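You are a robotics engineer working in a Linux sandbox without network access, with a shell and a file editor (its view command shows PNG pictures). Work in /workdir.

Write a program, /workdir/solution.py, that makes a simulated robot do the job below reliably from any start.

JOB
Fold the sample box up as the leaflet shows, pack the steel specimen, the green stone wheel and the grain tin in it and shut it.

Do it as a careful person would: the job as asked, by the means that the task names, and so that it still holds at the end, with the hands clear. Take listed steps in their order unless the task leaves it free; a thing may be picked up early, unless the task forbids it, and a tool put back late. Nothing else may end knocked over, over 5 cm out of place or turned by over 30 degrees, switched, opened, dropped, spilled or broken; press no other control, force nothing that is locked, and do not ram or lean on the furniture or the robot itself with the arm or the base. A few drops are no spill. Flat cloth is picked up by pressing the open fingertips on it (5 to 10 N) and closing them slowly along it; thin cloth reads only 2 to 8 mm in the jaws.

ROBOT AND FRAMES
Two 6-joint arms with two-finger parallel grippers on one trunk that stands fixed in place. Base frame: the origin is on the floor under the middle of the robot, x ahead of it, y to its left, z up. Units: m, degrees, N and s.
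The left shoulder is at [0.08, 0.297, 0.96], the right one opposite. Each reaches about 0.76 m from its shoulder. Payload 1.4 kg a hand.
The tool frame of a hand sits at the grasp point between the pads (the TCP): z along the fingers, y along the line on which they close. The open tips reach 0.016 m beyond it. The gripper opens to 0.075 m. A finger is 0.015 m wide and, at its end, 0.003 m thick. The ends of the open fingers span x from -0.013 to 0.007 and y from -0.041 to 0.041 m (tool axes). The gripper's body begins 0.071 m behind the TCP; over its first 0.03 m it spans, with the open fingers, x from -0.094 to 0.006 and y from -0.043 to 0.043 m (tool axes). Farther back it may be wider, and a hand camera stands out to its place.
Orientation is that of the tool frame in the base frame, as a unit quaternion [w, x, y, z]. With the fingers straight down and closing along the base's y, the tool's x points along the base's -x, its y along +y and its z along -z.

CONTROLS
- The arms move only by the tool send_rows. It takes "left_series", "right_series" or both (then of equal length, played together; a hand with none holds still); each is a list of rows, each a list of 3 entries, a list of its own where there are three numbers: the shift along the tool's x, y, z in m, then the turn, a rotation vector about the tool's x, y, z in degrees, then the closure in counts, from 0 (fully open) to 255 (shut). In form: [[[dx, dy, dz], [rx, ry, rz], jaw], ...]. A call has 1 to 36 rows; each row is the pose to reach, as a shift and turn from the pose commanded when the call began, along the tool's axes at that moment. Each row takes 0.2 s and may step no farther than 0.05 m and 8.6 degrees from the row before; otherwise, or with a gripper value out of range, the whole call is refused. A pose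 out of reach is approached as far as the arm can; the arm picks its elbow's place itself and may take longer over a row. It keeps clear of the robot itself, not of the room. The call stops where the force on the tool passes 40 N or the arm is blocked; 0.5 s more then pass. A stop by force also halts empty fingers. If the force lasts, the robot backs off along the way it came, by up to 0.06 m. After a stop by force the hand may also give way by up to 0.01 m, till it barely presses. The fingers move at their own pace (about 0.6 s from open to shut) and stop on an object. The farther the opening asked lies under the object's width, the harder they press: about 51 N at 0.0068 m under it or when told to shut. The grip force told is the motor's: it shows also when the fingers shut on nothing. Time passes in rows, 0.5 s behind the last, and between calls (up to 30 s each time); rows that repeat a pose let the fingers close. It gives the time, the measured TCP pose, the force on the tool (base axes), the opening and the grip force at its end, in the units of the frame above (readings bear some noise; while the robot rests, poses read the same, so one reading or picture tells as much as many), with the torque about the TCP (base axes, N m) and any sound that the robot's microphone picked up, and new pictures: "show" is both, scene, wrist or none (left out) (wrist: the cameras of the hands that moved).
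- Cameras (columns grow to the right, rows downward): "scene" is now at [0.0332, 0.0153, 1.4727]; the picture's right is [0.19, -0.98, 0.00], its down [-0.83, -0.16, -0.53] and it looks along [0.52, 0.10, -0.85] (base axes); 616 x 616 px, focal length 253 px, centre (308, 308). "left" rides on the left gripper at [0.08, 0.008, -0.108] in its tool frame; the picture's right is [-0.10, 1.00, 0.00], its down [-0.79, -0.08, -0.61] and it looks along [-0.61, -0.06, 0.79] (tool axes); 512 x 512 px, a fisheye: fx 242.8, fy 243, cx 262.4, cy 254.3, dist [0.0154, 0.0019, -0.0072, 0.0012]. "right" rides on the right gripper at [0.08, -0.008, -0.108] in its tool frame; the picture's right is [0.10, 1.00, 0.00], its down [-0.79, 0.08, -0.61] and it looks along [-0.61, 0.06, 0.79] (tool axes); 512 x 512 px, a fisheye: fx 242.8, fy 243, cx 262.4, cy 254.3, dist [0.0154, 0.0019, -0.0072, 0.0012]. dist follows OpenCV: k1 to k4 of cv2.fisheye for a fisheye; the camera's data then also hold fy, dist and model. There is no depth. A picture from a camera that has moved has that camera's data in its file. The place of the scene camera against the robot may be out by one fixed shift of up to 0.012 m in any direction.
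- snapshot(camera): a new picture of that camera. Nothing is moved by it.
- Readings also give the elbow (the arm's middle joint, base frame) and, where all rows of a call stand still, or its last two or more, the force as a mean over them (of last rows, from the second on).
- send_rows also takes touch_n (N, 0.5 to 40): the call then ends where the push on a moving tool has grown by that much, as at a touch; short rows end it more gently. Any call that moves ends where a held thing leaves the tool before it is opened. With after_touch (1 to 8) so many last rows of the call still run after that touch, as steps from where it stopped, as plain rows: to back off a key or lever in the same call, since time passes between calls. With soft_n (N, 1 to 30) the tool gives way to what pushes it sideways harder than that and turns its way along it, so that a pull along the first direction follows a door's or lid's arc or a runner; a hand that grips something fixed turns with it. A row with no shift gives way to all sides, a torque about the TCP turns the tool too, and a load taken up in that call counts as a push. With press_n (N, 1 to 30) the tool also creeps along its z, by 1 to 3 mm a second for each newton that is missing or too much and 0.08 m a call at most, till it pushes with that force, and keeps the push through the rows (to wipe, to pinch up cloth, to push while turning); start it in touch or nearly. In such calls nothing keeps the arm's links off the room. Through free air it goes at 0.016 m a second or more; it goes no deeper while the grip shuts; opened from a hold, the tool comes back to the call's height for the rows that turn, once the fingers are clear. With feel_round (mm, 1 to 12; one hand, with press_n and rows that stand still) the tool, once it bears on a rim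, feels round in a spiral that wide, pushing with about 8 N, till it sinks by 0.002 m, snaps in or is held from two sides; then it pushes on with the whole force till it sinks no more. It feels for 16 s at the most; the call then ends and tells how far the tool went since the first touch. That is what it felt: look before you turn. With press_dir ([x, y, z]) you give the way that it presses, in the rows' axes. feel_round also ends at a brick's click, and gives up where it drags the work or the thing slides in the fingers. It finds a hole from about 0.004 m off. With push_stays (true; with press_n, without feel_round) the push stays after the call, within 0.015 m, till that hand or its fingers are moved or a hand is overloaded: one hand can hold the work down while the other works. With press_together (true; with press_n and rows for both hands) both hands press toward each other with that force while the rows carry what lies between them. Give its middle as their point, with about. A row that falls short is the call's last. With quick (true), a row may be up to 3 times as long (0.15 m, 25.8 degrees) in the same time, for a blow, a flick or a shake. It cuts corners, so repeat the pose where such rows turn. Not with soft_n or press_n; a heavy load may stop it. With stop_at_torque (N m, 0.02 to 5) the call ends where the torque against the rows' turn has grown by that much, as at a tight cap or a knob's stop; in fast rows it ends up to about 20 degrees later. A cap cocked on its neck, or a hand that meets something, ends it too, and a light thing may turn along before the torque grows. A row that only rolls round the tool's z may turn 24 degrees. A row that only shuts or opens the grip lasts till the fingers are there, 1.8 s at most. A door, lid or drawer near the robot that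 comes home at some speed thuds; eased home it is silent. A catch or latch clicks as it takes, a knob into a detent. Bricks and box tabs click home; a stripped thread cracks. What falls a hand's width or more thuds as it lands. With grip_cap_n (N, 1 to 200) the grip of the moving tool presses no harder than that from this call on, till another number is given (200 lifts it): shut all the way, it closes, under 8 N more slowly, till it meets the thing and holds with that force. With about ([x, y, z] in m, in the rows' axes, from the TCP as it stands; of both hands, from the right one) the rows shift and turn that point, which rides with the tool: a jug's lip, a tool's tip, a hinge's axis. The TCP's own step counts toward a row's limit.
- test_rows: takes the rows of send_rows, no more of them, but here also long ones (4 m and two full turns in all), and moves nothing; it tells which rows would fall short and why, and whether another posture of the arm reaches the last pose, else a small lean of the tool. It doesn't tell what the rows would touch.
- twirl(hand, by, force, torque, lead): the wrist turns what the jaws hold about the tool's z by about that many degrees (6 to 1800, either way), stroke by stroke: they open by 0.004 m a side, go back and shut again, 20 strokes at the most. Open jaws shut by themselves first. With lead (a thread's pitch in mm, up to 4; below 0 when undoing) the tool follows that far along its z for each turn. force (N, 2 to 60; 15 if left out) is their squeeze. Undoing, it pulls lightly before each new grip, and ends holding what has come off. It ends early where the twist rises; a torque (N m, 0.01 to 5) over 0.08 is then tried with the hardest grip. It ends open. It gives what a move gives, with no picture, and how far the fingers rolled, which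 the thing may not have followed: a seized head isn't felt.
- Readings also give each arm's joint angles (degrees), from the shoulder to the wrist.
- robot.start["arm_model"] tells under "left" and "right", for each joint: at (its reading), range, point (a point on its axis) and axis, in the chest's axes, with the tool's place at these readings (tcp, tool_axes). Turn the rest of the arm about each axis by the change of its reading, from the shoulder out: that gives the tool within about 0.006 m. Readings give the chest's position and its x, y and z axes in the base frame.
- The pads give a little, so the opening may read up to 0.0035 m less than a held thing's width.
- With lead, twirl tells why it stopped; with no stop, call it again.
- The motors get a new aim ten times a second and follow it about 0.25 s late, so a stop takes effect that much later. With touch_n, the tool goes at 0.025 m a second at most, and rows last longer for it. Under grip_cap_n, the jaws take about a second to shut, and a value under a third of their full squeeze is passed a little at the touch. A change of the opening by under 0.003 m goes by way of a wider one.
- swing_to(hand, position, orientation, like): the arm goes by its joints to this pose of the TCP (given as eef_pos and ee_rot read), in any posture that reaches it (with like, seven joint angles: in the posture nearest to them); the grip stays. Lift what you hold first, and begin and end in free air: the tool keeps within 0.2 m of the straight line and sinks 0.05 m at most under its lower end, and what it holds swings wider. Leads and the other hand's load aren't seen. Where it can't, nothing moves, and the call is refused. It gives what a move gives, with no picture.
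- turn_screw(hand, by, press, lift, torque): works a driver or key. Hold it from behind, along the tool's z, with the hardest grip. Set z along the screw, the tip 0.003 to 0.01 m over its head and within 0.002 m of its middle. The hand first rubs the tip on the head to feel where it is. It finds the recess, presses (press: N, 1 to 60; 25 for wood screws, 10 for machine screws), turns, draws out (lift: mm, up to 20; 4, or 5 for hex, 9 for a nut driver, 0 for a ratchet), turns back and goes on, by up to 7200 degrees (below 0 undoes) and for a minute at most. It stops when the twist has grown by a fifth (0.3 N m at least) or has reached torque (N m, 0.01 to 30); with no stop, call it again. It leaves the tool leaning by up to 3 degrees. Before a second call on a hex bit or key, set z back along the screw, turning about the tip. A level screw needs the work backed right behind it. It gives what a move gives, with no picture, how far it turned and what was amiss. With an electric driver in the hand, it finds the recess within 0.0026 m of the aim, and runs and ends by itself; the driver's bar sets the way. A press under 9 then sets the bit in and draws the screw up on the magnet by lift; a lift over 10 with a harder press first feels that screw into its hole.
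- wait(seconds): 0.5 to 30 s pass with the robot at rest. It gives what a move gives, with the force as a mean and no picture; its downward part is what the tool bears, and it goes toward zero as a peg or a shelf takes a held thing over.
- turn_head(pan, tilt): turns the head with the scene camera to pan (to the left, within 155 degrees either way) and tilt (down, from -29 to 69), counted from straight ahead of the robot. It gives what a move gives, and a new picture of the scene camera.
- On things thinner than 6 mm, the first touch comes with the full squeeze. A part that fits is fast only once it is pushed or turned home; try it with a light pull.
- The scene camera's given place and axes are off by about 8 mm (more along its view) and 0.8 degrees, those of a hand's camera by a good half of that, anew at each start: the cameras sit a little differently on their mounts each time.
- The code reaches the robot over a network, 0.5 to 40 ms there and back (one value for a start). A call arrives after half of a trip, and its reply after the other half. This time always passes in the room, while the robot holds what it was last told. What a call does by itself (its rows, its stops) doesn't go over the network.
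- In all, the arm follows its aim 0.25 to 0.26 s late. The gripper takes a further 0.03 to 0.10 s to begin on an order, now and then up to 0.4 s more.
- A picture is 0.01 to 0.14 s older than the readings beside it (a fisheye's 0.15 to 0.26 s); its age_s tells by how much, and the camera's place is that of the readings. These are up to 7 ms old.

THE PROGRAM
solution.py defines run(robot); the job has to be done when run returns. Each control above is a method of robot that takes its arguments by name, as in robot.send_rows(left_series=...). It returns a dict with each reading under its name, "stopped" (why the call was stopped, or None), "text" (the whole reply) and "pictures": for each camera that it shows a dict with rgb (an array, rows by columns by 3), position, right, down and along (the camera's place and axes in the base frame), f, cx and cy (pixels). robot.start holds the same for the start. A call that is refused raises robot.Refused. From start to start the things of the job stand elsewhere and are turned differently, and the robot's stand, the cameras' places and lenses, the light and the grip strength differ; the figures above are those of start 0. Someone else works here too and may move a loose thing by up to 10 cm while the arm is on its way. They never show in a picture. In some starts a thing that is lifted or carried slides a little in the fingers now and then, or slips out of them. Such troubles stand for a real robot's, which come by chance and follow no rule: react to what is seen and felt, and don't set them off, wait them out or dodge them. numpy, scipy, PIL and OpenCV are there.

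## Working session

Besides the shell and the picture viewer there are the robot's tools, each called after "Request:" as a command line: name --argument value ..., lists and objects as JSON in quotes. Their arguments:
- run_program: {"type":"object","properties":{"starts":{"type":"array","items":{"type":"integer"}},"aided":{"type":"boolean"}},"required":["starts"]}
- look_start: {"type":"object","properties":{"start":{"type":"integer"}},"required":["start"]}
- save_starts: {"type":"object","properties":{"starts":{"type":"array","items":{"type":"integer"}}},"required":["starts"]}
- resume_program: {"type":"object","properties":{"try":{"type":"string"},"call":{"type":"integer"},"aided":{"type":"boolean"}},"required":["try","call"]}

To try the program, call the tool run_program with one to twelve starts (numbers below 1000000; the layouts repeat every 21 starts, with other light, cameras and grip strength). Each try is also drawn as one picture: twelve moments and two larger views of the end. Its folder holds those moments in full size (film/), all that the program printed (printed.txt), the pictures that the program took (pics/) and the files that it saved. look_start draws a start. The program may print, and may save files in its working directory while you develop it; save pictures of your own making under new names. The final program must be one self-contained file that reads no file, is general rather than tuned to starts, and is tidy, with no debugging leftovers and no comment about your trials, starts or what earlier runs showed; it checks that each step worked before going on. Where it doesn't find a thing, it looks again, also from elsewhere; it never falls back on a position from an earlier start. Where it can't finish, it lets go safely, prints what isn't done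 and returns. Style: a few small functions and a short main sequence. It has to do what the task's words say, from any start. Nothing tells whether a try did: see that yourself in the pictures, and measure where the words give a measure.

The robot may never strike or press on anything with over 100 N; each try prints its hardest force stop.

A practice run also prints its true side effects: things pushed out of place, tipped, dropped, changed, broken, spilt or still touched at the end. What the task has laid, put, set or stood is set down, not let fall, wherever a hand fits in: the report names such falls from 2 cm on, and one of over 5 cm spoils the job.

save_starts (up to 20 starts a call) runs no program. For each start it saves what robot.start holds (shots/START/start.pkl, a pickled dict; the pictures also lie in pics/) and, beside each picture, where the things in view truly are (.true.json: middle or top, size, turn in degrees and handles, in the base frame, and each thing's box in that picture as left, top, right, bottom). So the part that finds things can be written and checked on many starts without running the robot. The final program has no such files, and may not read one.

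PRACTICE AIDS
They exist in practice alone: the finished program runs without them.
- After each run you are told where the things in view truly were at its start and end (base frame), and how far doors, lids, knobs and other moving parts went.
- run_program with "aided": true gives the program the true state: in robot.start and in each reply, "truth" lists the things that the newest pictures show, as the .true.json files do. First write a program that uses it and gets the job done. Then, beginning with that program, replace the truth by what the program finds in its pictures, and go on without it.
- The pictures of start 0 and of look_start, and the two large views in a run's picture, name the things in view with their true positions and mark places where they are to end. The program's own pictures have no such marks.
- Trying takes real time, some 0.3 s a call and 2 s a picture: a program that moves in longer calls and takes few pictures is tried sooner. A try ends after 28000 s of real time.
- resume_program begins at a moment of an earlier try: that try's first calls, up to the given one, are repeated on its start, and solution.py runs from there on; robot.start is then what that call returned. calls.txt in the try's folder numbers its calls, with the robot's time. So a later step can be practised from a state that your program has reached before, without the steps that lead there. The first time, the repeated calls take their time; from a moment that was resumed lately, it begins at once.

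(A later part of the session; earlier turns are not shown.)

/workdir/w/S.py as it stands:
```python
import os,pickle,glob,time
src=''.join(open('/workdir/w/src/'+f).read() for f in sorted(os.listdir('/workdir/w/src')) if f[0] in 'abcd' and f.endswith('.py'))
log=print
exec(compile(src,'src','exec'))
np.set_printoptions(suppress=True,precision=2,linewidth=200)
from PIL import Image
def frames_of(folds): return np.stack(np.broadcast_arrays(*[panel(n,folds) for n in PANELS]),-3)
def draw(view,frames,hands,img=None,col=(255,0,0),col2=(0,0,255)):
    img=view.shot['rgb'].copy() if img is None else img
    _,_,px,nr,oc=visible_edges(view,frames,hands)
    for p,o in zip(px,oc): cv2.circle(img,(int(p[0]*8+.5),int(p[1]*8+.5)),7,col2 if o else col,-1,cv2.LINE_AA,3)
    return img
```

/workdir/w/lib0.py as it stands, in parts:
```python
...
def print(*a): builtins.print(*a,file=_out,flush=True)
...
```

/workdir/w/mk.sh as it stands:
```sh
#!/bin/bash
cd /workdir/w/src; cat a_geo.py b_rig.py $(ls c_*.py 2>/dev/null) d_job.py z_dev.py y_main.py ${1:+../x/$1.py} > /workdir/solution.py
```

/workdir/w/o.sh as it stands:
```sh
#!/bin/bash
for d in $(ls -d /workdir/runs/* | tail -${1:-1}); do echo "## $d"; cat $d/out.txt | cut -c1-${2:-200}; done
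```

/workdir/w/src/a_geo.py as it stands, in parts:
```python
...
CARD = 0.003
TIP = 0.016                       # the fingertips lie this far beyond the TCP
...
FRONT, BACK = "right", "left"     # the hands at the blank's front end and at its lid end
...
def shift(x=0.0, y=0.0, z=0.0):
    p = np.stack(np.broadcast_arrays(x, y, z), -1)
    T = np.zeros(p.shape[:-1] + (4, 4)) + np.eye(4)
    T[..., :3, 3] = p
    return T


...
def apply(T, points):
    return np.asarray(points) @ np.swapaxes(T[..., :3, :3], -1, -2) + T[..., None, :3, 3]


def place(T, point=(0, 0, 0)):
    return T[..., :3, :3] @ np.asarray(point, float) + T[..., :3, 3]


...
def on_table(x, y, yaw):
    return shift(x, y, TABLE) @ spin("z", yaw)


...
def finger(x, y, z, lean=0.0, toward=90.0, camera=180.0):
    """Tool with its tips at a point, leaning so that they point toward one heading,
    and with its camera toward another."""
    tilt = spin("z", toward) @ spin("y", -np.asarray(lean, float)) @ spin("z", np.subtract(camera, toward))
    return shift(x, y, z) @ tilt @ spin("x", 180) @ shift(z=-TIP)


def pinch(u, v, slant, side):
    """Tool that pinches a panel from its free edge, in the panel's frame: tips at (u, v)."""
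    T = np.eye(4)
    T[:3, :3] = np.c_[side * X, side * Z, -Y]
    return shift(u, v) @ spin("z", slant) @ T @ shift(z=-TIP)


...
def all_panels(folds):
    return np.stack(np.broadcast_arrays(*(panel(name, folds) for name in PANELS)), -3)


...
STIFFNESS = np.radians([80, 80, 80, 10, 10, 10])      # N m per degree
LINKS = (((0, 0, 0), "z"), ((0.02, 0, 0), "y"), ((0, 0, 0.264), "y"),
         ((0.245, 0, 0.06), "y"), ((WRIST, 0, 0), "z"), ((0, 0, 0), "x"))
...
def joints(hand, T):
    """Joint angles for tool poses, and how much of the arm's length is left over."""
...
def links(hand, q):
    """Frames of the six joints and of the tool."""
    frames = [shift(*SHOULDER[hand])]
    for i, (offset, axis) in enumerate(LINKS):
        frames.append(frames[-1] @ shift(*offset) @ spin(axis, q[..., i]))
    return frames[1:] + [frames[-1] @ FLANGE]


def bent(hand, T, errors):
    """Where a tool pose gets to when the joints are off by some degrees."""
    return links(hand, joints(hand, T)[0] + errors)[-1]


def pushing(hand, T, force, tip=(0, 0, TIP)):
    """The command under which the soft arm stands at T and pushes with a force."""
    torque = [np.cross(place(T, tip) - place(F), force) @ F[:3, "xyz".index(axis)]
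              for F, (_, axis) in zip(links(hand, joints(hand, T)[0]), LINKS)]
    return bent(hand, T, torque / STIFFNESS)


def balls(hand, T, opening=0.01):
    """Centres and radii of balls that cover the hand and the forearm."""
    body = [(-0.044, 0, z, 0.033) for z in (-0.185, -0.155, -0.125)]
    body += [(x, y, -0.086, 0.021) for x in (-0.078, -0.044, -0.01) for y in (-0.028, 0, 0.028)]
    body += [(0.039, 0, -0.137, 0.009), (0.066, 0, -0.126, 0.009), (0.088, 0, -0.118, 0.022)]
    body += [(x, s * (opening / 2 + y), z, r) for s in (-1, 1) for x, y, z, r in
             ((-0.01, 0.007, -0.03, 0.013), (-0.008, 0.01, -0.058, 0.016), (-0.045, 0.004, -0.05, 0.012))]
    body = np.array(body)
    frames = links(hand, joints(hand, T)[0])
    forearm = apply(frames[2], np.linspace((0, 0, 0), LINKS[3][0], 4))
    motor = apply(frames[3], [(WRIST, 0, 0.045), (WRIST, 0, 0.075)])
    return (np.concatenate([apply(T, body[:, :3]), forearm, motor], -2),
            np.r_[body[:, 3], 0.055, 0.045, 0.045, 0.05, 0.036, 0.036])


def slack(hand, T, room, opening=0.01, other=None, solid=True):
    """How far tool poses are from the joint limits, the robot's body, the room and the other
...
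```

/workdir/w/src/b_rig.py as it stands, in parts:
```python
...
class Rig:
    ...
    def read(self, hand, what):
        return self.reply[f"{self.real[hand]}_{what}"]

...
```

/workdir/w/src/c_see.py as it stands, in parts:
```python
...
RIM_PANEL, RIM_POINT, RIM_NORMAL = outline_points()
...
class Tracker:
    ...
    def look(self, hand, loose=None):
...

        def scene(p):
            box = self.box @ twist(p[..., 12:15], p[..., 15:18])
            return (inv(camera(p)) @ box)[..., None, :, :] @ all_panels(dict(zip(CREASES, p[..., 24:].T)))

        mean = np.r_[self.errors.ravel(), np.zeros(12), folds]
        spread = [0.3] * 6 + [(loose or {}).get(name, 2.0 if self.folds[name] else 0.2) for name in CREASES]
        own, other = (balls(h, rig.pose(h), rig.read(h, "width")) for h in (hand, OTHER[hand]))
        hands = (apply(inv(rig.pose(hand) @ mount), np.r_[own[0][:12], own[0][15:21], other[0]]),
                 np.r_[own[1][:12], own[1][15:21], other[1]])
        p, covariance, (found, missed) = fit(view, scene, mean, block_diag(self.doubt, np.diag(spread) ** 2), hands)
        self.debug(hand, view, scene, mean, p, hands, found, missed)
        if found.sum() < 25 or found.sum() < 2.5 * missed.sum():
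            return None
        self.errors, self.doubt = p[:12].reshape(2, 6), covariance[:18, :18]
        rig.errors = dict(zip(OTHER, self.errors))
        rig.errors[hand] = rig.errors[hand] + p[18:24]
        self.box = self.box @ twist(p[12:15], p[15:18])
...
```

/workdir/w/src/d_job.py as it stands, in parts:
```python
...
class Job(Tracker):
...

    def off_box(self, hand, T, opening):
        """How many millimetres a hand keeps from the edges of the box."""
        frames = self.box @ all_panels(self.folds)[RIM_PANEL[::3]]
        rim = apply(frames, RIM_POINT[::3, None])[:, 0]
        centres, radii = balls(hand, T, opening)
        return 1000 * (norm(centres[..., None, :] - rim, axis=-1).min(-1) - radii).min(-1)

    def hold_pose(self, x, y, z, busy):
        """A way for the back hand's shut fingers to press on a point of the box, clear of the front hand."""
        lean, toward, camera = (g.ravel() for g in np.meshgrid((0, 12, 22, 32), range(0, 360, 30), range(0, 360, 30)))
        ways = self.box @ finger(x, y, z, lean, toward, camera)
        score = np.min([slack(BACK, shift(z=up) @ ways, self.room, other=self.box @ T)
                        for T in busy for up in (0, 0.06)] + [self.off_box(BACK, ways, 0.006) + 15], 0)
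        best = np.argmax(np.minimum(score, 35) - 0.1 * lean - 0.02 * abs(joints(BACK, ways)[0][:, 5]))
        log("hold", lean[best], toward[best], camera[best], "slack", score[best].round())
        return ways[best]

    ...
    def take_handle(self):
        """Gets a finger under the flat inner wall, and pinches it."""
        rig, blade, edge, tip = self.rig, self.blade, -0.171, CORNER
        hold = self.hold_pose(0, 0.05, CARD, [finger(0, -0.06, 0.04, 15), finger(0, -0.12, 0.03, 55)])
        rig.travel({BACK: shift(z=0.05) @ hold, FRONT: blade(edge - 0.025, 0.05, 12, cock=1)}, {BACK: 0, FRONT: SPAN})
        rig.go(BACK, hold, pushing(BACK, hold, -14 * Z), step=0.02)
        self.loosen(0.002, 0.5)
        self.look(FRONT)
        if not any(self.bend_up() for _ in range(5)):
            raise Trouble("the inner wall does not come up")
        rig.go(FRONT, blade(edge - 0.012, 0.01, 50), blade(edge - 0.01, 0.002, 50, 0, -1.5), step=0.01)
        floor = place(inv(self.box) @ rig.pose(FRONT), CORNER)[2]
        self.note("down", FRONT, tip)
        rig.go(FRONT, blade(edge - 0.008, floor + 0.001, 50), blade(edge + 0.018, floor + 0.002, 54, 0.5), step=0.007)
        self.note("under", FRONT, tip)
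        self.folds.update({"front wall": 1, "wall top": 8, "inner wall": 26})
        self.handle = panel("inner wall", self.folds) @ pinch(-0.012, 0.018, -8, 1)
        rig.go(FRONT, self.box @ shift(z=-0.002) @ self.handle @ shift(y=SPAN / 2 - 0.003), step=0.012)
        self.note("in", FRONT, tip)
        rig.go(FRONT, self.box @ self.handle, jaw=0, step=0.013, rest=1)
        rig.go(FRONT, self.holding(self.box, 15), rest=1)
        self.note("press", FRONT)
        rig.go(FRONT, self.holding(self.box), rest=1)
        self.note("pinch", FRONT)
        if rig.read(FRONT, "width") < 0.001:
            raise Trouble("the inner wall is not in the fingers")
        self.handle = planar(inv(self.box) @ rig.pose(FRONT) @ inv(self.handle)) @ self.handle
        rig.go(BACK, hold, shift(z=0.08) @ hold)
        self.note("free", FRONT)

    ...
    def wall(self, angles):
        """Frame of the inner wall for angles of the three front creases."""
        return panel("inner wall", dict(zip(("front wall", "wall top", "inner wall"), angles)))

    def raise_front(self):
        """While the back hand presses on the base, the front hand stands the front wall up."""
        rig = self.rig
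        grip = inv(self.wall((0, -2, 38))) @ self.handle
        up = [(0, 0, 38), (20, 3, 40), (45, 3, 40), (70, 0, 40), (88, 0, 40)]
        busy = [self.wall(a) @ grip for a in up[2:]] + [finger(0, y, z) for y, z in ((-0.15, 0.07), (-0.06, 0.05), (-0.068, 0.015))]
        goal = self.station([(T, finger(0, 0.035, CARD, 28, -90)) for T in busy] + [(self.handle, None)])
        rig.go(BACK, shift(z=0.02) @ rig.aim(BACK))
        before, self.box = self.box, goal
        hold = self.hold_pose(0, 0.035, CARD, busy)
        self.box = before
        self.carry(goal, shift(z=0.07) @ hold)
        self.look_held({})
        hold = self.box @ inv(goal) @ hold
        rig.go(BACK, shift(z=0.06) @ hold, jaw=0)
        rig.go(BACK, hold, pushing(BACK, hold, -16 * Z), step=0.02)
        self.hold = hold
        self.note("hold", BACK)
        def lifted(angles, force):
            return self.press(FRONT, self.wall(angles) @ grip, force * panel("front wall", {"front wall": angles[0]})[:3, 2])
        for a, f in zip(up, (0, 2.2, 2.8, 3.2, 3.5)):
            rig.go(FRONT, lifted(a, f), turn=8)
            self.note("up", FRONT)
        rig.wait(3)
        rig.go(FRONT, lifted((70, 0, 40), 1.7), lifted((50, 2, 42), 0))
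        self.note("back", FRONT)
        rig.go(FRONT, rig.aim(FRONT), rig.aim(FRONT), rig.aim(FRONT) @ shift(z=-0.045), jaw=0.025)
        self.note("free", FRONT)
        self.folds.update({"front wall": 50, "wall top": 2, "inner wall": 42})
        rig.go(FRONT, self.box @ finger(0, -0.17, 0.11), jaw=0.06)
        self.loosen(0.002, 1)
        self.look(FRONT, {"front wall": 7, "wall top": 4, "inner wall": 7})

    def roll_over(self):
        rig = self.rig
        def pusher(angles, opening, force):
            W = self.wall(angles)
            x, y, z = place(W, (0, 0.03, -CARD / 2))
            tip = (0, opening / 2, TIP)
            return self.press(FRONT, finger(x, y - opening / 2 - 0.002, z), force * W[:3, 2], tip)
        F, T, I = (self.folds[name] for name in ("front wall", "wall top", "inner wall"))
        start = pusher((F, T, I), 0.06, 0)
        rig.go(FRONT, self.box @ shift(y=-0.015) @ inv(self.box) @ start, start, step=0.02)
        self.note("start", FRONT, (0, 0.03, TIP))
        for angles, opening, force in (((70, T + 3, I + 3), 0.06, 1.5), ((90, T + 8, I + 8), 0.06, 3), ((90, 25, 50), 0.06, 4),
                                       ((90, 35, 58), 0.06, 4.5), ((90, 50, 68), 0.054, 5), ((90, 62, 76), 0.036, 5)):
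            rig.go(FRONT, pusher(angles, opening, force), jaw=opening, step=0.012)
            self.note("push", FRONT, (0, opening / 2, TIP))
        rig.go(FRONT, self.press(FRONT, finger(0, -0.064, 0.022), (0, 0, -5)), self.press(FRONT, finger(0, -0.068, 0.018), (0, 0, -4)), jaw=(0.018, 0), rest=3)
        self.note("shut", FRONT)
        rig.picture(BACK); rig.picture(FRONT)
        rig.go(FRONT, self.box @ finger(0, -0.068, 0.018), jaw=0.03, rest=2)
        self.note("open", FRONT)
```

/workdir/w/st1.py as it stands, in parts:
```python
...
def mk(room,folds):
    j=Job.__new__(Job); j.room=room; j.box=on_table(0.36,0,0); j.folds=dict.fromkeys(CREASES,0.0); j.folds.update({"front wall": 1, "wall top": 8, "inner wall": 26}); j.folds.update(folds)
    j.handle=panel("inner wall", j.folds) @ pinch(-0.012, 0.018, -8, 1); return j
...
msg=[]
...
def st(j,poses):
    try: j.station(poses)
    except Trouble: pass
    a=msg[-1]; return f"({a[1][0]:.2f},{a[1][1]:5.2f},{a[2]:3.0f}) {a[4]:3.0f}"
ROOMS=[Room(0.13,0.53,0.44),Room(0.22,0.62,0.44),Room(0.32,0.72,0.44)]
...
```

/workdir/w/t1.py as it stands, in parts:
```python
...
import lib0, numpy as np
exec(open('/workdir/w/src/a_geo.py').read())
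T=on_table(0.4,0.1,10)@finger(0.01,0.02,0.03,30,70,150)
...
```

```bash
cd /workdir/w; cat > st3.py <<'E'
from st1 import *
F={'far side':85,'near side':85,**{a+' '+b+' ear':83 for a in ('far','near') for b in ('front','back')}}
j=mk(ROOMS[0],F)
grip=pinch(-0.012, 0.018, -8, 1)
ups=[j.wall(a)@grip for a in [(45, 3, 40), (70, 0, 40), (88, 0, 40)]]; fs=[finger(0, y, z) for y, z in ((-0.15, 0.07), (-0.06, 0.05), (-0.068, 0.015))]
for T in ups+fs: print(st(j,[(T,None)]))
print('all',st(j,[(T,None) for T in ups+fs+[j.handle]]))
for box in (on_table(0.36,0,0),on_table(0.36,0.08,-14),on_table(0.36,-0.08,14)):
  j.box=box
  for yy in (0.035,0.05):
    for busy in (fs,fs+ups[:1],fs+ups[:2],fs+ups):
        j.hold_pose(0,yy,CARD,busy); print(yy,len(busy),msg[-1])
E
python3 st3.py
```

```text
(0.36, 0.00, -0)  51
(0.35,-0.01,  7)  30
(0.35,-0.01, 35)  32
(0.36, 0.00, -0)  40
(0.36, 0.00, -0)  38
(0.36, 0.00, -0)  45
all (0.32,-0.10, 14)  32
0.035 3 ('hold', np.int64(32), np.int64(300), np.int64(180), 'slack', np.float64(28.0))
0.035 4 ('hold', np.int64(32), np.int64(300), np.int64(180), 'slack', np.float64(28.0))
0.035 5 ('hold', np.int64(32), np.int64(270), np.int64(240), 'slack', np.float64(22.0))
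0.035 6 ('hold', np.int64(32), np.int64(330), np.int64(270), 'slack', np.float64(-13.0))
0.05 3 ('hold', np.int64(32), np.int64(300), np.int64(180), 'slack', np.float64(31.0))
0.05 4 ('hold', np.int64(32), np.int64(300), np.int64(180), 'slack', np.float64(31.0))
0.05 5 ('hold', np.int64(32), np.int64(300), np.int64(210), 'slack', np.float64(26.0))
0.05 6 ('hold', np.int64(32), np.int64(300), np.int64(270), 'slack', np.float64(-9.0))
0.035 3 ('hold', np.int64(22), np.int64(300), np.int64(210), 'slack', np.float64(26.0))
0.035 4 ('hold', np.int64(22), np.int64(300), np.int64(210), 'slack', np.float64(26.0))
0.035 5 ('hold', np.int64(32), np.int64(270), np.int64(240), 'slack', np.float64(22.0))
0.035 6 ('hold', np.int64(32), np.int64(330), np.int64(270), 'slack', np.float64(-13.0))
0.05 3 ('hold', np.int64(22), np.int64(300), np.int64(210), 'slack', np.float64(29.0))
0.05 4 ('hold', np.int64(22), np.int64(300), np.int64(210), 'slack', np.float64(29.0))
0.05 5 ('hold', np.int64(32), np.int64(300), np.int64(210), 'slack', np.float64(26.0))
0.05 6 ('hold', np.int64(32), np.int64(300), np.int64(270), 'slack', np.float64(-9.0))
0.035 3 ('hold', np.int64(32), np.int64(300), np.int64(180), 'slack', np.float64(28.0))
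0.035 4 ('hold', np.int64(32), np.int64(300), np.int64(180), 'slack', np.float64(28.0))
0.035 5 ('hold', np.int64(32), np.int64(300), np.int64(210), 'slack', np.float64(22.0))
0.035 6 ('hold', np.int64(32), np.int64(330), np.int64(210), 'slack', np.float64(-24.0))
0.05 3 ('hold', np.int64(32), np.int64(300), np.int64(180), 'slack', np.float64(31.0))
0.05 4 ('hold', np.int64(32), np.int64(300), np.int64(180), 'slack', np.float64(31.0))
0.05 5 ('hold', np.int64(32), np.int64(300), np.int64(210), 'slack', np.float64(26.0))
0.05 6 ('hold', np.int64(32), np.int64(300), np.int64(0), 'slack', np.float64(-16.0))
```

```bash
cd /workdir/w; python3 - <<'E'
p='src/d_job.py'; s=open(p).read()
s=s.replace("up = [(0, 0, 38), (20, 3, 40), (45, 3, 40), (70, 0, 40), (88, 0, 40)]","up = [(0, 0, 38), (20, 3, 40), (45, 3, 40), (72, 0, 38)]")
s=s.replace("finger(0, 0.035, CARD, 28, -90)","finger(0, 0.04, CARD, 32, -80, 225)").replace("self.hold_pose(0, 0.035, CARD, busy)","self.hold_pose(0, 0.04, CARD, busy)")
s=s.replace("(0, 2.2, 2.8, 3.2, 3.5)","(0, 2.2, 2.8, 3.4)")
s=s.replace("lifted((70, 0, 40), 1.7), lifted((50, 2, 42), 0)","lifted((58, 0, 38), 1.7), lifted((42, 2, 40), 0)")
s=s.replace('{"front wall": 50, "wall top": 2, "inner wall": 42}','{"front wall": 42, "wall top": 2, "inner wall": 40}')
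open(p,'w').write(s)
E
./mk.sh; python3 mock2.py 18 | tail -7
```

```text
station [0.32 0.11] -0.0 slack 22.0
==== end (call 117)
station [0.32 0.05] 7.0 slack 22.0
hold 32 270 210 slack 21.0
==== roll (call 131)
==== end2 (call 142)
mock time 230 calls 143
```

Request:
resume_program --try "039_start18" --call 129 --aided true

```text
start 18: the program ran to its end; ended at 265 s after 29 calls; force stops 0; side effects: sample box inner is still touched; sample box right back ear is still touched; picture: runs/040_start18/film.png
truly, at the start (base frame, m): sample box middle [0.359, 0.009, 0.741], turned 5.0 degrees; steel specimen middle [0.538, -0.221, 0.75], turned 108.0 degrees; sample box inside top [0.359, 0.011, 0.743], turned 5.0 degrees; green stone wheel middle [0.395, -0.275, 0.749], turned 56.0 degrees; grain tin middle [0.439, 0.456, 0.749], turned 141.0 degrees; sample box inner wall middle [0.372, -0.14, 0.741], turned to 0.0 degrees (shut 90.0, open 0.0); sample box lid middle [0.344, 0.195, 0.741], turned to 0.0 degrees (shut 90.0, open 0.0); sample box wall top middle [0.37, -0.113, 0.741], turned to -0.0 degrees (shut 90.0, open 0.0); sample box back wall middle [0.352, 0.105, 0.741], turned to -0.0 degrees (shut 90.0, open 0.0); sample box front wall middle [0.367, -0.086, 0.741], turned to -0.0 degrees (shut 90.0, open 0.0); sample box right lid wing middle [0.439, 0.206, 0.741], turned to 0.0 degrees (shut 90.0, open 0.0); sample box right back ear middle [0.457, 0.113, 0.741], turned to 0.0 degrees (shut 90.0, open 0.0); sample box left lid wing middle [0.249, 0.19, 0.741], turned to 0.0 degrees (shut 90.0, open 0.0); sample box lid flap middle [0.337, 0.281, 0.741], turned to 0.0 degrees (shut 90.0, open 0.0); sample box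 left front ear middle [0.262, -0.096, 0.741], turned to -0.0 degrees (shut 90.0, open 0.0); sample box left back ear middle [0.246, 0.096, 0.741], turned to 0.0 degrees (shut 90.0, open 0.0)
truly, at the end (base frame, m): sample box middle [0.335, 0.064, 0.742], turned -2.0 degrees; steel specimen middle [0.538, -0.221, 0.75], turned 108.0 degrees; sample box inside top [0.335, 0.066, 0.743], turned -2.0 degrees; green stone wheel middle [0.395, -0.275, 0.749], turned 56.0 degrees; grain tin middle [0.439, 0.456, 0.749], turned 141.0 degrees; sample box inner wall middle [0.33, -0.06, 0.767], turned to 88.8 degrees (shut 90.0, open 0.0); sample box wall top middle [0.33, -0.059, 0.743], turned to 4.6 degrees (shut 90.0, open 0.0); sample box front wall middle [0.331, -0.032, 0.742], turned to 0.2 degrees (shut 90.0, open 0.0); sample box left back ear middle [0.279, 0.138, 0.769], turned to 82.6 degrees (shut 90.0, open 0.0); sample box left front ear middle [0.276, -0.006, 0.77], turned to 82.0 degrees (shut 90.0, open 0.0); sample box back wall middle [0.338, 0.16, 0.743], turned to 4.8 degrees (shut 90.0, open 0.0); sample box right front ear middle [0.383, -0.01, 0.765], turned to 81.9 degrees (shut 90.0, open 0.0); sample box right back ear middle [0.391, 0.13, 0.764], turned to 89.9 degrees (shut 90.0, open 0.0); sample box left side middle [0.25, 0.068, 0.766], turned to 82.6 degrees (shut 90.0, open 0.0); sample box right side middle [0.415, 0.061, 0.766], turned to 92.1 degrees (shut 90.0, open 0.0); sample box lid middle [0.342, 0.25, 0.75], turned to -0.6 degrees (shut 90.0, open 0.0)
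truly, parts that move: sample box inner wall turns from 90 (shut) to 0 (open) degrees: 0 at the start, 0 to 111.9 on the way, 88.8 at the end; sample box lid turns from 90 (shut) to 0 (open) degrees: 0 at the start, -0.6 to 4.9 on the way, -0.6 at the end; sample box wall top turns from 90 (shut) to 0 (open) degrees: -0 at the start, -2.2 to 10.5 on the way, 4.6 at the end; sample box back wall turns from 90 (shut) to 0 (open) degrees: -0 at the start, -0.8 to 18.9 on the way, 4.8 at the end; sample box front wall turns from 90 (shut) to 0 (open) degrees: -0 at the start, -3.8 to 15.5 on the way, 0.2 at the end; sample box right lid wing turns from 90 (shut) to 0 (open) degrees: 0 at the start, 0 to 0.6 on the way, 0.5 at the end; sample box right back ear turns from 90 (shut) to 0 (open) degrees: 0 at the start, -26.1 to 143.2 on the way, 89.9 at the end; sample box left lid wing turns from 90 (shut) to 0 (open) degrees: 0 at the start, 0 to 0.6 on the way, 0.5 at the end
```

```bash
cd /workdir/w; ./o.sh
```

```text
## /workdir/runs/040_start18
==== end (call 130)
station [0.32 0.05] -0.0 slack 22.0
hold 32 270 210 slack 20.0
look133 l 208/20 d(-2 2 0|-0 -0 1) T:-7/-2 I:46/39 Ef:86/82 box(0 -1) y0 z1 t0 S=86 s=83 Ef=82 ef=82 Eb=83 eb=83 T=-2 I=39 
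hold   t=241 l (-4 38 13.1) F(-4.3 1.5 24.6) w=0.0 box(1 -1) y0 z1 t0 S=92 Eb=87 F=-1 
up     t=242 r (5 -137 13.4) F(1.7 1.3 -2.0) w=2.0 box(1 -1) y0 z2 t1 B=2 
up     t=243 r (6 -131 35.7) F(2.5 -1.2 -1.4) w=2.0 box(1 -1) y-1 z9 t7 T=0 I=56 B=7 
up     t=244 r (6 -119 60.8) F(2.0 -4.5 0.3) w=2.0 box(1 0) y-1 z17 t13 F=0 T=3 I=72 B=14 
up     t=245 r (7 -106 78.0) F(0.9 -8.5 1.7) w=2.0 box(0 2) y-1 z23 t19 F=2 T=6 I=88 B=19 
back   t=250 r (6 -122 52.0) F(2.5 -2.2 0.2) w=2.0 box(0 0) y-1 z14 t11 F=-2 T=3 I=74 B=11 
free   t=252 r (-2 -119 94.8) F(0.2 0.2 -0.8) w=25.3 box(1 0) y-1 z15 t12 T=1 I=60 
look144 r 195/49 d(-2 -5 0|-0 0 -1) F:25/-2 T:4/1 I:47/60 B:-0/12 S:87/92 Ef:86/82 Eb:83/87 box(3 6) y0 z15 t12 
==== roll (call 145)
start  t=255 r (0 -135 56.3) F(-0.9 -1.6 0.7) w=60.0 box(3 6) y0 z14 t11 I=64 
push   t=257 r (0 -87 76.7) F(0.2 -2.5 0.8) w=60.0 box(3 7) y0 z17 t13 F=1 T=8 I=112 B=14 
push   t=258 r (0 -52 64.5) F(0.6 -0.9 0.2) w=60.3 box(3 6) y0 z13 t10 F=-0 T=3 I=81 B=11 
push   t=259 r (0 -52 58.1) F(-1.0 -1.1 1.3) w=60.3 box(3 5) y0 z11 t9 B=9 
push   t=260 r (-1 -55 45.4) F(0.1 -1.4 1.5) w=60.3 box(3 5) y0 z10 t8 F=-1 
push   t=260 r (-4 -67 31.5) F(0.5 -1.3 0.4) w=54.2 box(3 5) y0 z9 t7 B=7 
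push   t=262 r (-8 -82 21.6) F(0.0 -0.6 1.2) w=36.1 box(3 5) y0 z7 t5 I=87 
shut   t=263 r (-5 -97 10.4) F(0.0 -3.4 2.9) w=2.2 box(10 20) y-2 z1 t0 Eb=90 F=-0 I=95 B=5 
open   t=264 r (-4 -85 11.2) F(-0.1 -1.1 -0.6) w=30.9 box(10 20) y-2 z1 t0 T=5 I=89 
==== end2 (call 157)
```

```bash
cd /workdir/w; ls ../runs/040_start18/pics | grep png; python3 -c "
from PIL import Image
import glob
fs=sorted(glob.glob('../runs/040_start18/pics/*right.png'))[-2:]
im=Image.new('RGB',(1600,800))
for i,f in enumerate(fs): im.paste(Image.open(f).resize((800,800),Image.LANCZOS).rotate(180),(800*i,0))
im.save('a.png')"
```

```text
165_left.png
177_right.png
188_left.png
189_right.png
192_scene.png
```

View /workdir/w/a.png

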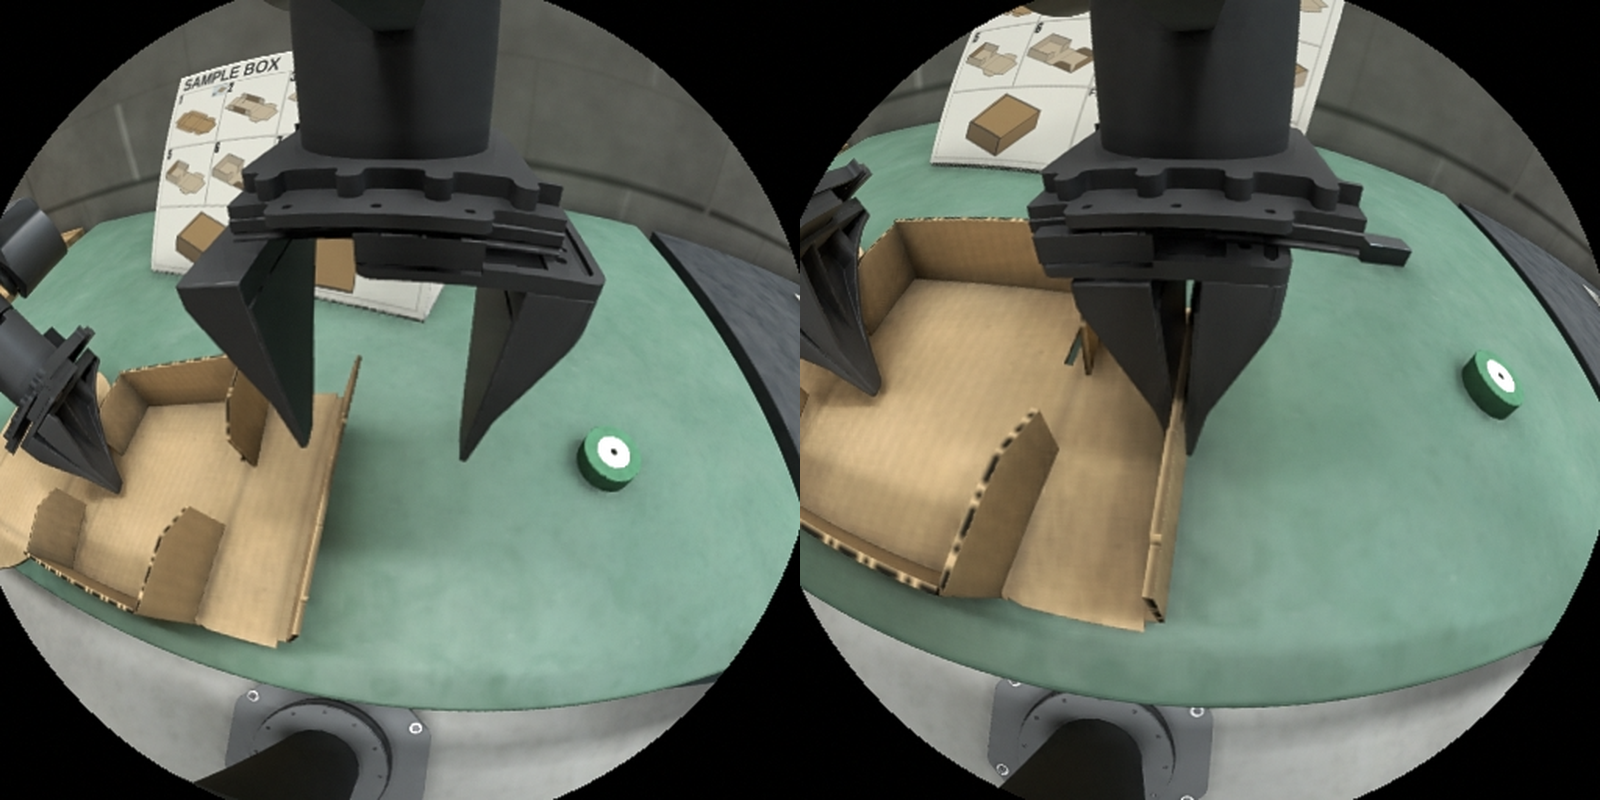

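```bash
cd /workdir/w; python3 - <<'E'
p='src/a_geo.py'; s=open(p).read()
s=s.replace('''    body += [(x, s * (opening / 2 + y), z, r) for s in (-1, 1) for x, y, z, r in
             ((-0.01, 0.007, -0.03, 0.013), (-0.008, 0.01, -0.058, 0.016), (-0.045, 0.004, -0.05, 0.012))]
''','''    body += [(x, s * (opening / 2 + y), z, r) for s in (-1, 1) for x, y, z, r in
             ((-0.01, 0.007, -0.03, 0.013), (-0.008, 0.01, -0.058, 0.016), (-0.045, 0.006, -0.05, 0.014),
              (-0.032, 0.004, -0.024, 0.009), (-0.066, 0.007, -0.06, 0.012))]
''')
open(p,'w').write(s)
p='src/c_see.py'; s=open(p).read()
s=s.replace("own[0][15:21]","own[0][15:25]").replace("own[1][15:21]","own[1][15:25]")
open(p,'w').write(s)
E
cat > st3.py <<'E'
from st1 import *
F={'far side':85,'near side':85,**{a+' '+b+' ear':83 for a in ('far','near') for b in ('front','back')}}
j=mk(ROOMS[0],F)
grip=pinch(-0.012, 0.018, -8, 1)
ups=[j.wall(a)@grip for a in [(45, 3, 40), (72, 0, 38)]]; fs=[finger(0, y, z) for y, z in ((-0.15, 0.07), (-0.06, 0.05), (-0.068, 0.015))]
j.box=on_table(0.34,0.03,0)
print(j.off_box(BACK,j.box@finger(0,0.04,CARD,32,270,210),0.0))
for box in (on_table(0.36,0,0),on_table(0.34,0.08,-14),on_table(0.34,-0.08,14)):
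  j.box=box
  for xx in (-0.04,-0.02,0,0.02):
   for yy in (0.02,0.035,0.05):
    out=[]
    for busy in (fs,fs+ups):
        j.hold_pose(xx,yy,CARD,busy); out+=[int(x) for x in msg[-1] if not isinstance(x,str)]+['|']
    print(xx,yy,*out)
E
python3 st3.py
```

```text
-3.110331946598057
-0.04 0.02 22 300 210 21 | 32 330 210 11 |
-0.04 0.035 32 300 120 20 | 32 300 180 14 |
-0.04 0.05 22 300 90 16 | 32 300 30 15 |
-0.02 0.02 22 300 210 24 | 32 270 240 11 |
-0.02 0.035 22 270 210 21 | 32 330 210 12 |
-0.02 0.05 32 270 180 24 | 32 240 240 22 |
0 0.02 32 300 180 28 | 32 270 240 11 |
0 0.035 32 300 180 23 | 32 300 240 16 |
0 0.05 32 300 150 28 | 32 300 240 19 |
0.02 0.02 32 300 180 20 | 32 270 240 6 |
0.02 0.035 32 330 180 18 | 32 270 240 14 |
0.02 0.05 32 300 60 23 | 32 300 210 14 |
-0.04 0.02 22 300 210 19 | 32 270 210 9 |
-0.04 0.035 32 300 120 20 | 32 270 240 15 |
-0.04 0.05 22 300 90 16 | 32 300 180 13 |
-0.02 0.02 22 270 240 18 | 32 270 240 15 |
-0.02 0.035 22 270 210 21 | 32 270 210 16 |
-0.02 0.05 32 270 180 24 | 32 270 210 19 |
0 0.02 32 330 210 24 | 32 270 240 12 |
0 0.035 32 300 210 21 | 32 300 240 16 |
0 0.05 22 330 210 23 | 22 270 240 19 |
0.02 0.02 32 270 240 13 | 32 300 240 8 |
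0.02 0.035 32 330 210 16 | 32 270 240 13 |
0.02 0.05 32 330 240 18 | 32 300 210 14 |
-0.04 0.02 22 300 210 21 | 32 270 210 11 |
-0.04 0.035 32 300 90 19 | 32 270 30 14 |
-0.04 0.05 32 240 150 17 | 32 300 90 13 |
-0.02 0.02 22 270 210 21 | 32 270 0 10 |
-0.02 0.035 32 270 150 24 | 32 270 210 16 |
-0.02 0.05 22 270 180 23 | 32 270 210 19 |
0 0.02 32 270 30 26 | 32 300 0 9 |
0 0.035 32 270 30 24 | 32 300 210 21 |
0 0.05 32 300 150 25 | 32 300 210 18 |
0.02 0.02 32 300 180 22 | 32 300 0 8 |
0.02 0.035 32 270 30 29 | 32 300 30 11 |
0.02 0.05 32 270 30 24 | 32 300 30 14 |
```

```bash
cd /workdir/w; python3 - <<'E'
p='src/d_job.py'; s=open(p).read()
a=s.index('    def off_box('); b=s.index('    def hold_pose(')
s=s[:a]+'''    def off_box(self, T, opening=0.0):
        """How many millimetres the wedge of a hand's fingers keeps from the box's raised edges."""
        rim = apply(all_panels(self.folds)[RIM_PANEL], RIM_POINT[:, None])[:, 0]
        x, y, z = np.moveaxis(apply(inv(T) @ self.box, rim[rim[:, 2] > 0.012]), -1, 0)
        up = TIP - z
        faces = [x - 0.007, -up, (-x - 0.013 - 0.85 * up) / 1.31, (abs(y) - opening / 2 - 0.003 - 0.32 * up) / 1.05]
        return 1000 * (np.max(faces, 0).min(-1, initial=1) - CARD / 2)

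'''+s[b:]
s=s.replace("[self.off_box(BACK, ways, 0.006) + 15]","[self.off_box(ways) + 12]")
s=s.replace("np.meshgrid((0, 12, 22, 32), range","np.meshgrid((0, 10, 20, 30), range")
open(p,'w').write(s)
E
sed -i 's/j.off_box(BACK,j.box@finger(0,0.04,CARD,32,270,210),0.0)/j.off_box(j.box@finger(0,0.04,CARD,32,270,210)),j.off_box(j.box@finger(0,0.04,0.018,32,270,210))/; s/for busy in (fs,fs+ups)/for busy in (fs+ups[:1],fs+ups)/; s/(0.02,0.035,0.05)/(0.01,0.025,0.04)/' st3.py; python3 st3.py
```

```text
-14.49699931323098 -9.80743499063863
-0.04 0.01 20 300 210 18 | 30 300 210 6 |
-0.04 0.025 20 330 210 17 | 30 330 210 11 |
-0.04 0.04 10 300 210 11 | 30 240 210 5 |
-0.02 0.01 30 330 210 23 | 30 300 210 -6 |
-0.02 0.025 20 300 210 21 | 30 270 240 10 |
-0.02 0.04 30 270 150 18 | 30 240 240 11 |
0 0.01 30 300 180 12 | 30 270 240 -7 |
0 0.025 30 330 210 21 | 30 300 240 5 |
0 0.04 20 330 210 17 | 30 300 240 11 |
0.02 0.01 30 300 30 10 | 30 270 210 -11 |
0.02 0.025 30 300 180 14 | 30 300 240 -4 |
0.02 0.04 30 330 180 17 | 30 300 30 1 |
-0.04 0.01 30 300 180 16 | 30 0 240 0 |
-0.04 0.025 20 330 210 14 | 30 0 240 6 |
-0.04 0.04 20 240 210 10 | 30 330 180 3 |
-0.02 0.01 30 300 210 19 | 30 270 240 8 |
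-0.02 0.025 20 270 240 16 | 30 270 240 10 |
-0.02 0.04 20 330 210 15 | 20 270 240 11 |
0 0.01 30 300 210 11 | 30 270 240 -5 |
0 0.025 30 330 210 21 | 30 300 240 5 |
0 0.04 20 300 240 14 | 30 300 240 11 |
0.02 0.01 30 300 210 3 | 30 300 240 -6 |
0.02 0.025 30 330 210 11 | 30 300 210 -2 |
0.02 0.04 30 300 60 11 | 30 300 240 0 |
-0.04 0.01 30 270 180 15 | 30 300 210 4 |
-0.04 0.025 20 270 210 14 | 30 270 30 7 |
-0.04 0.04 20 240 210 10 | 30 270 60 3 |
-0.02 0.01 30 300 210 19 | 30 270 0 8 |
-0.02 0.025 20 300 210 16 | 30 300 210 7 |
-0.02 0.04 30 270 150 18 | 30 270 210 7 |
0 0.01 30 270 180 14 | 30 300 0 0 |
0 0.025 30 270 30 23 | 30 300 210 4 |
0 0.04 30 300 150 16 | 30 300 30 8 |
0.02 0.01 30 300 30 11 | 30 300 0 5 |
0.02 0.025 30 300 30 18 | 30 300 30 0 |
0.02 0.04 30 270 30 18 | 30 300 30 8 |
```

```bash
cd /workdir/w; python3 - <<'E'
p='src/d_job.py'; s=open(p).read()
s=s.replace("up = [(0, 0, 38), (20, 3, 40), (45, 3, 40), (72, 0, 38)]","up = [(0, 0, 38), (20, 0, 38), (38, 0, 38), (54, 0, 36)]")
s=s.replace("for a in up[2:]]","for a in up[3:]]")
s=s.replace("finger(0, 0.04, CARD, 32, -80, 225)","finger(0, 0.025, CARD, 30, -40, 210)").replace("self.hold_pose(0, 0.04, CARD, busy)","self.hold_pose(0, 0.025, CARD, busy)")
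s=s.replace("np.meshgrid((0, 10, 20, 30), range","np.meshgrid((0, 10, 20, 30, 38), range")
s=s.replace("lifted((58, 0, 38), 1.7), lifted((42, 2, 40), 0)","lifted((44, 0, 37), 1.5), lifted((32, 2, 40), 0)")
s=s.replace('{"front wall": 42, "wall top": 2, "inner wall": 40}','{"front wall": 32, "wall top": 2, "inner wall": 40}')
s=s.replace("self.box @ shift(y=-0.015) @ inv(self.box) @ start","self.box @ shift(y=-0.025) @ inv(self.box) @ start")
s=s.replace("((70, T + 3, I + 3), 0.06, 1.5), ((90","((50, T + 3, I + 3), 0.06, 1.3), ((70, T + 3, I + 3), 0.06, 1.9), ((90")
s=s.replace("self.box @ finger(0, -0.17, 0.11), jaw=0.06","self.box @ finger(0, -0.19, 0.1), jaw=0.06")
open(p,'w').write(s)
E
./mk.sh; python3 mock2.py 18 | tail -7
```

```text
==== end (call 117)
station [0.335 0.08 ] -0.0 slack 26.0
hold 30 330 210 slack 20.0
  MOCK call 122 left slack -17.0 row 8 of 9 [-31.  26.  58.  -8.   3. -58.] [0.264 0.141 0.718]
==== roll (call 131)
==== end2 (call 143)
mock time 231 calls 144
```

Request:
resume_program --try "039_start18" --call 129 --aided true

```text
start 18: the program ran to its end; ended at 241 s after 7 calls; force stops 0; side effects: sample box is still touched; sample box inner is still touched; picture: runs/041_start18/film.png
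truly, at the start (base frame, m): sample box middle [0.359, 0.009, 0.741], turned 5.0 degrees; steel specimen middle [0.538, -0.221, 0.75], turned 108.0 degrees; sample box inside top [0.359, 0.011, 0.743], turned 5.0 degrees; green stone wheel middle [0.395, -0.275, 0.749], turned 56.0 degrees; grain tin middle [0.439, 0.456, 0.749], turned 141.0 degrees; sample box inner wall middle [0.372, -0.14, 0.741], turned to 0.0 degrees (shut 90.0, open 0.0); sample box lid middle [0.344, 0.195, 0.741], turned to 0.0 degrees (shut 90.0, open 0.0); sample box wall top middle [0.37, -0.113, 0.741], turned to -0.0 degrees (shut 90.0, open 0.0); sample box back wall middle [0.352, 0.105, 0.741], turned to -0.0 degrees (shut 90.0, open 0.0); sample box front wall middle [0.367, -0.086, 0.741], turned to -0.0 degrees (shut 90.0, open 0.0); sample box right lid wing middle [0.439, 0.206, 0.741], turned to 0.0 degrees (shut 90.0, open 0.0); sample box right back ear middle [0.457, 0.113, 0.741], turned to 0.0 degrees (shut 90.0, open 0.0); sample box left lid wing middle [0.249, 0.19, 0.741], turned to 0.0 degrees (shut 90.0, open 0.0); sample box lid flap middle [0.337, 0.281, 0.741], turned to 0.0 degrees (shut 90.0, open 0.0); sample box left front ear middle [0.262, -0.096, 0.741], turned to -0.0 degrees (shut 90.0, open 0.0); sample box left back ear middle [0.246, 0.096, 0.741], turned to 0.0 degrees (shut 90.0, open 0.0)
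truly, at the end (base frame, m): sample box middle [0.34, 0.106, 0.741], turned -6.0 degrees; steel specimen middle [0.538, -0.221, 0.75], turned 108.0 degrees; sample box inside top [0.341, 0.107, 0.743], turned -6.0 degrees; green stone wheel middle [0.395, -0.275, 0.749], turned 56.0 degrees; grain tin middle [0.439, 0.456, 0.749], turned 141.0 degrees; sample box inner wall middle [0.324, -0.039, 0.755], turned to 37.9 degrees (shut 90.0, open 0.0); sample box wall top middle [0.326, -0.017, 0.742], turned to -2.1 degrees (shut 90.0, open 0.0); sample box front wall middle [0.33, 0.01, 0.742], turned to 0.2 degrees (shut 90.0, open 0.0); sample box left back ear middle [0.291, 0.183, 0.769], turned to 82.8 degrees (shut 90.0, open 0.0); sample box back wall middle [0.351, 0.201, 0.741], turned to 0.0 degrees (shut 90.0, open 0.0); sample box left side middle [0.256, 0.115, 0.765], turned to 82.6 degrees (shut 90.0, open 0.0); sample box right back ear middle [0.405, 0.17, 0.767], turned to 83.2 degrees (shut 90.0, open 0.0); sample box right front ear middle [0.386, 0.028, 0.768], turned to 82.0 degrees (shut 90.0, open 0.0); sample box left front ear middle [0.277, 0.04, 0.769], turned to 82.2 degrees (shut 90.0, open 0.0); sample box right side middle [0.423, 0.096, 0.766], turned to 85.7 degrees (shut 90.0, open 0.0); sample box lid middle [0.361, 0.291, 0.742], turned to 0.0 degrees (shut 90.0, open 0.0)
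truly, parts that move: sample box inner wall turns from 90 (shut) to 0 (open) degrees: 0 at the start, 0 to 38.5 on the way, 37.9 at the end; sample box lid turns from 90 (shut) to 0 (open) degrees: 0 at the start, 0 to 0.1 on the way, 0 at the end; sample box wall top turns from 90 (shut) to 0 (open) degrees: -0 at the start, -2.1 to -0 on the way, -2.1 at the end; sample box back wall turns from 90 (shut) to 0 (open) degrees: -0 at the start, -0.7 to -0 on the way, 0 at the end; sample box front wall turns from 90 (shut) to 0 (open) degrees: -0 at the start, -0 to 0.5 on the way, 0.2 at the end; sample box right lid wing turns from 90 (shut) to 0 (open) degrees: 0 at the start, 0 to 0 on the way, 0 at the end; sample box right back ear turns from 90 (shut) to 0 (open) degrees: 0 at the start, 0 to 83.2 on the way, 83.2 at the end; sample box left lid wing turns from 90 (shut) to 0 (open) degrees: 0 at the start, 0 to 0 on the way, 0 at the end
```

```bash
cd /workdir/w; ./o.sh
```

```text
## /workdir/runs/041_start18
==== end (call 130)
station [0.338 0.105] -8.0 slack 28.0
hold 30 330 210 slack 21.0
look133 l 278/13 d(-4 -1 0|0 -0 1) T:-8/-2 I:46/38 box(1 3) y0 z1 t0 S=86 s=83 Ef=82 ef=82 Eb=83 eb=83 T=-2 I=38 
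["left hand out of reach, approached as far as the arm can: row 7 (row 7: the arm would meet the robot's body; short by 0.004 m and 1.0 degrees)"]
TROUBLE row 7 (row 7: the arm would meet the robot's body; short by 0.004 m and 1.0 degrees) ['line 836, in raise_front', 'line 301, in go', 'line 283, in move', 'line 298, in send']
```

```bash
cd /workdir/w; python3 - <<'E'
p='src/a_geo.py'; s=open(p).read()
s=s.replace('''    torque = [np.cross(place(T, tip) - place(F), force) @ F[:3, "xyz".index(axis)]
              for F, (_, axis) in zip(links(hand, joints(hand, T)[0]), LINKS)]
    return bent(hand, T, torque / STIFFNESS)''','''    torque = [(np.cross(place(T, tip) - place(F), force) * F[..., :3, "xyz".index(axis)]).sum(-1)
              for F, (_, axis) in zip(links(hand, joints(hand, T)[0]), LINKS)]
    return bent(hand, T, np.stack(torque, -1) / STIFFNESS)''')
open(p,'w').write(s)
p='src/d_job.py'; s=open(p).read()
s=s.replace('''for up in (0, 0.06)] + [self.off_box(ways) + 12], 0)''','''for up in (0, 0.06)]
                       + [self.off_box(ways) + 12, slack(BACK, pushing(BACK, ways, -14 * Z), None, solid=False) + 8], 0)''')
s=s.replace("pushing(BACK, hold, -16 * Z)","pushing(BACK, hold, -14 * Z)")
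s=s.replace("finger(0, 0.025, CARD, 30, -40, 210)) for T in busy] + [(self.handle, None)])","finger(0, 0.025, CARD, 30, -40, 210)) for T in busy] + [(self.handle, finger(0, 0.04, -0.02, 45, -40, 210), False)])")
open(p,'w').write(s)
E
./mk.sh; python3 mock2.py 18 | tail -7; cat > st3.py <<'E'
from st1 import *
F={'far side':85,'near side':85,**{a+' '+b+' ear':83 for a in ('far','near') for b in ('front','back')}}
j=mk(ROOMS[0],F)
grip=pinch(-0.012, 0.018, -8, 1)
ups=[j.wall(a)@grip for a in [(54, 0, 36)]]; fs=[finger(0, y, z) for y, z in ((-0.15, 0.07), (-0.06, 0.05), (-0.068, 0.015))]
for x in (0.32,0.35,0.38):
 for y in (-0.08,0,0.08):
  out=[]
  for yaw in (-20,-5,10,25):
    j.box=on_table(x,y,yaw)
    j.hold_pose(0,0.025,CARD,fs+ups); a=min(slack(FRONT,j.box@T,ROOMS[0]) for T in fs+ups+[j.handle]); out+=['%d %3d %3d: %2d/%2d |'%(*[int(x) for x in msg[-1] if not isinstance(x,str)],a)]
  print(x,y,*out)
E
python3 st3.py
```

```text
==== end (call 117)
station [0.35 0.08] -7.0 slack 21.0
hold 30 330 210 slack 20.0
  MOCK call 122 left slack 5.0 row 7 of 8 [-28.  29.  53.  -7.  -2. -50.] [0.289 0.133 0.721]
==== roll (call 131)
==== end2 (call 143)
mock time 230 calls 144
0.32 -0.08 38 300 150: 16/-22 | 30 270  30: 18/28 | 30 270  30: 23/32 | 30 270  30: 23/-8 |
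0.32 0 38 270 270: 18/-22 | 38 300 150: 16/28 | 30 270  30: 23/32 | 30 270  30: 21/-9 |
0.32 0.08 30 300 240: 12/-22 | 38 270 270: 18/27 | 38 270 150: 16/32 | 30 270  30: 17/-2 |
0.35 -0.08 30 330 210: 21/ 2 | 30 330 210: 20/32 | 30 270  30: 23/32 | 30 270  30: 23/-38 |
0.35 0 30 330 210: 21/ 2 | 30 330 210: 18/32 | 30 270  30: 23/32 | 30 270  30: 23/-39 |
0.35 0.08 30 330 210: 20/ 2 | 30 330 210: 18/31 | 30 300 180: 17/27 | 30 270  30: 23/-33 |
0.38 -0.08 30 330 210: 21/26 | 30 330 210: 21/32 | 30 270  30: 23/ 2 | 30 270  30: 22/-68 |
0.38 0 30 330 210: 21/20 | 30 330 210: 21/32 | 30 330 210: 21/ 5 | 30 270  30: 23/-69 |
0.38 0.08 30 330 210: 21/22 | 30 330 210: 21/27 | 30 330 210: 21/17 | 30 270  30: 23/-64 |
```

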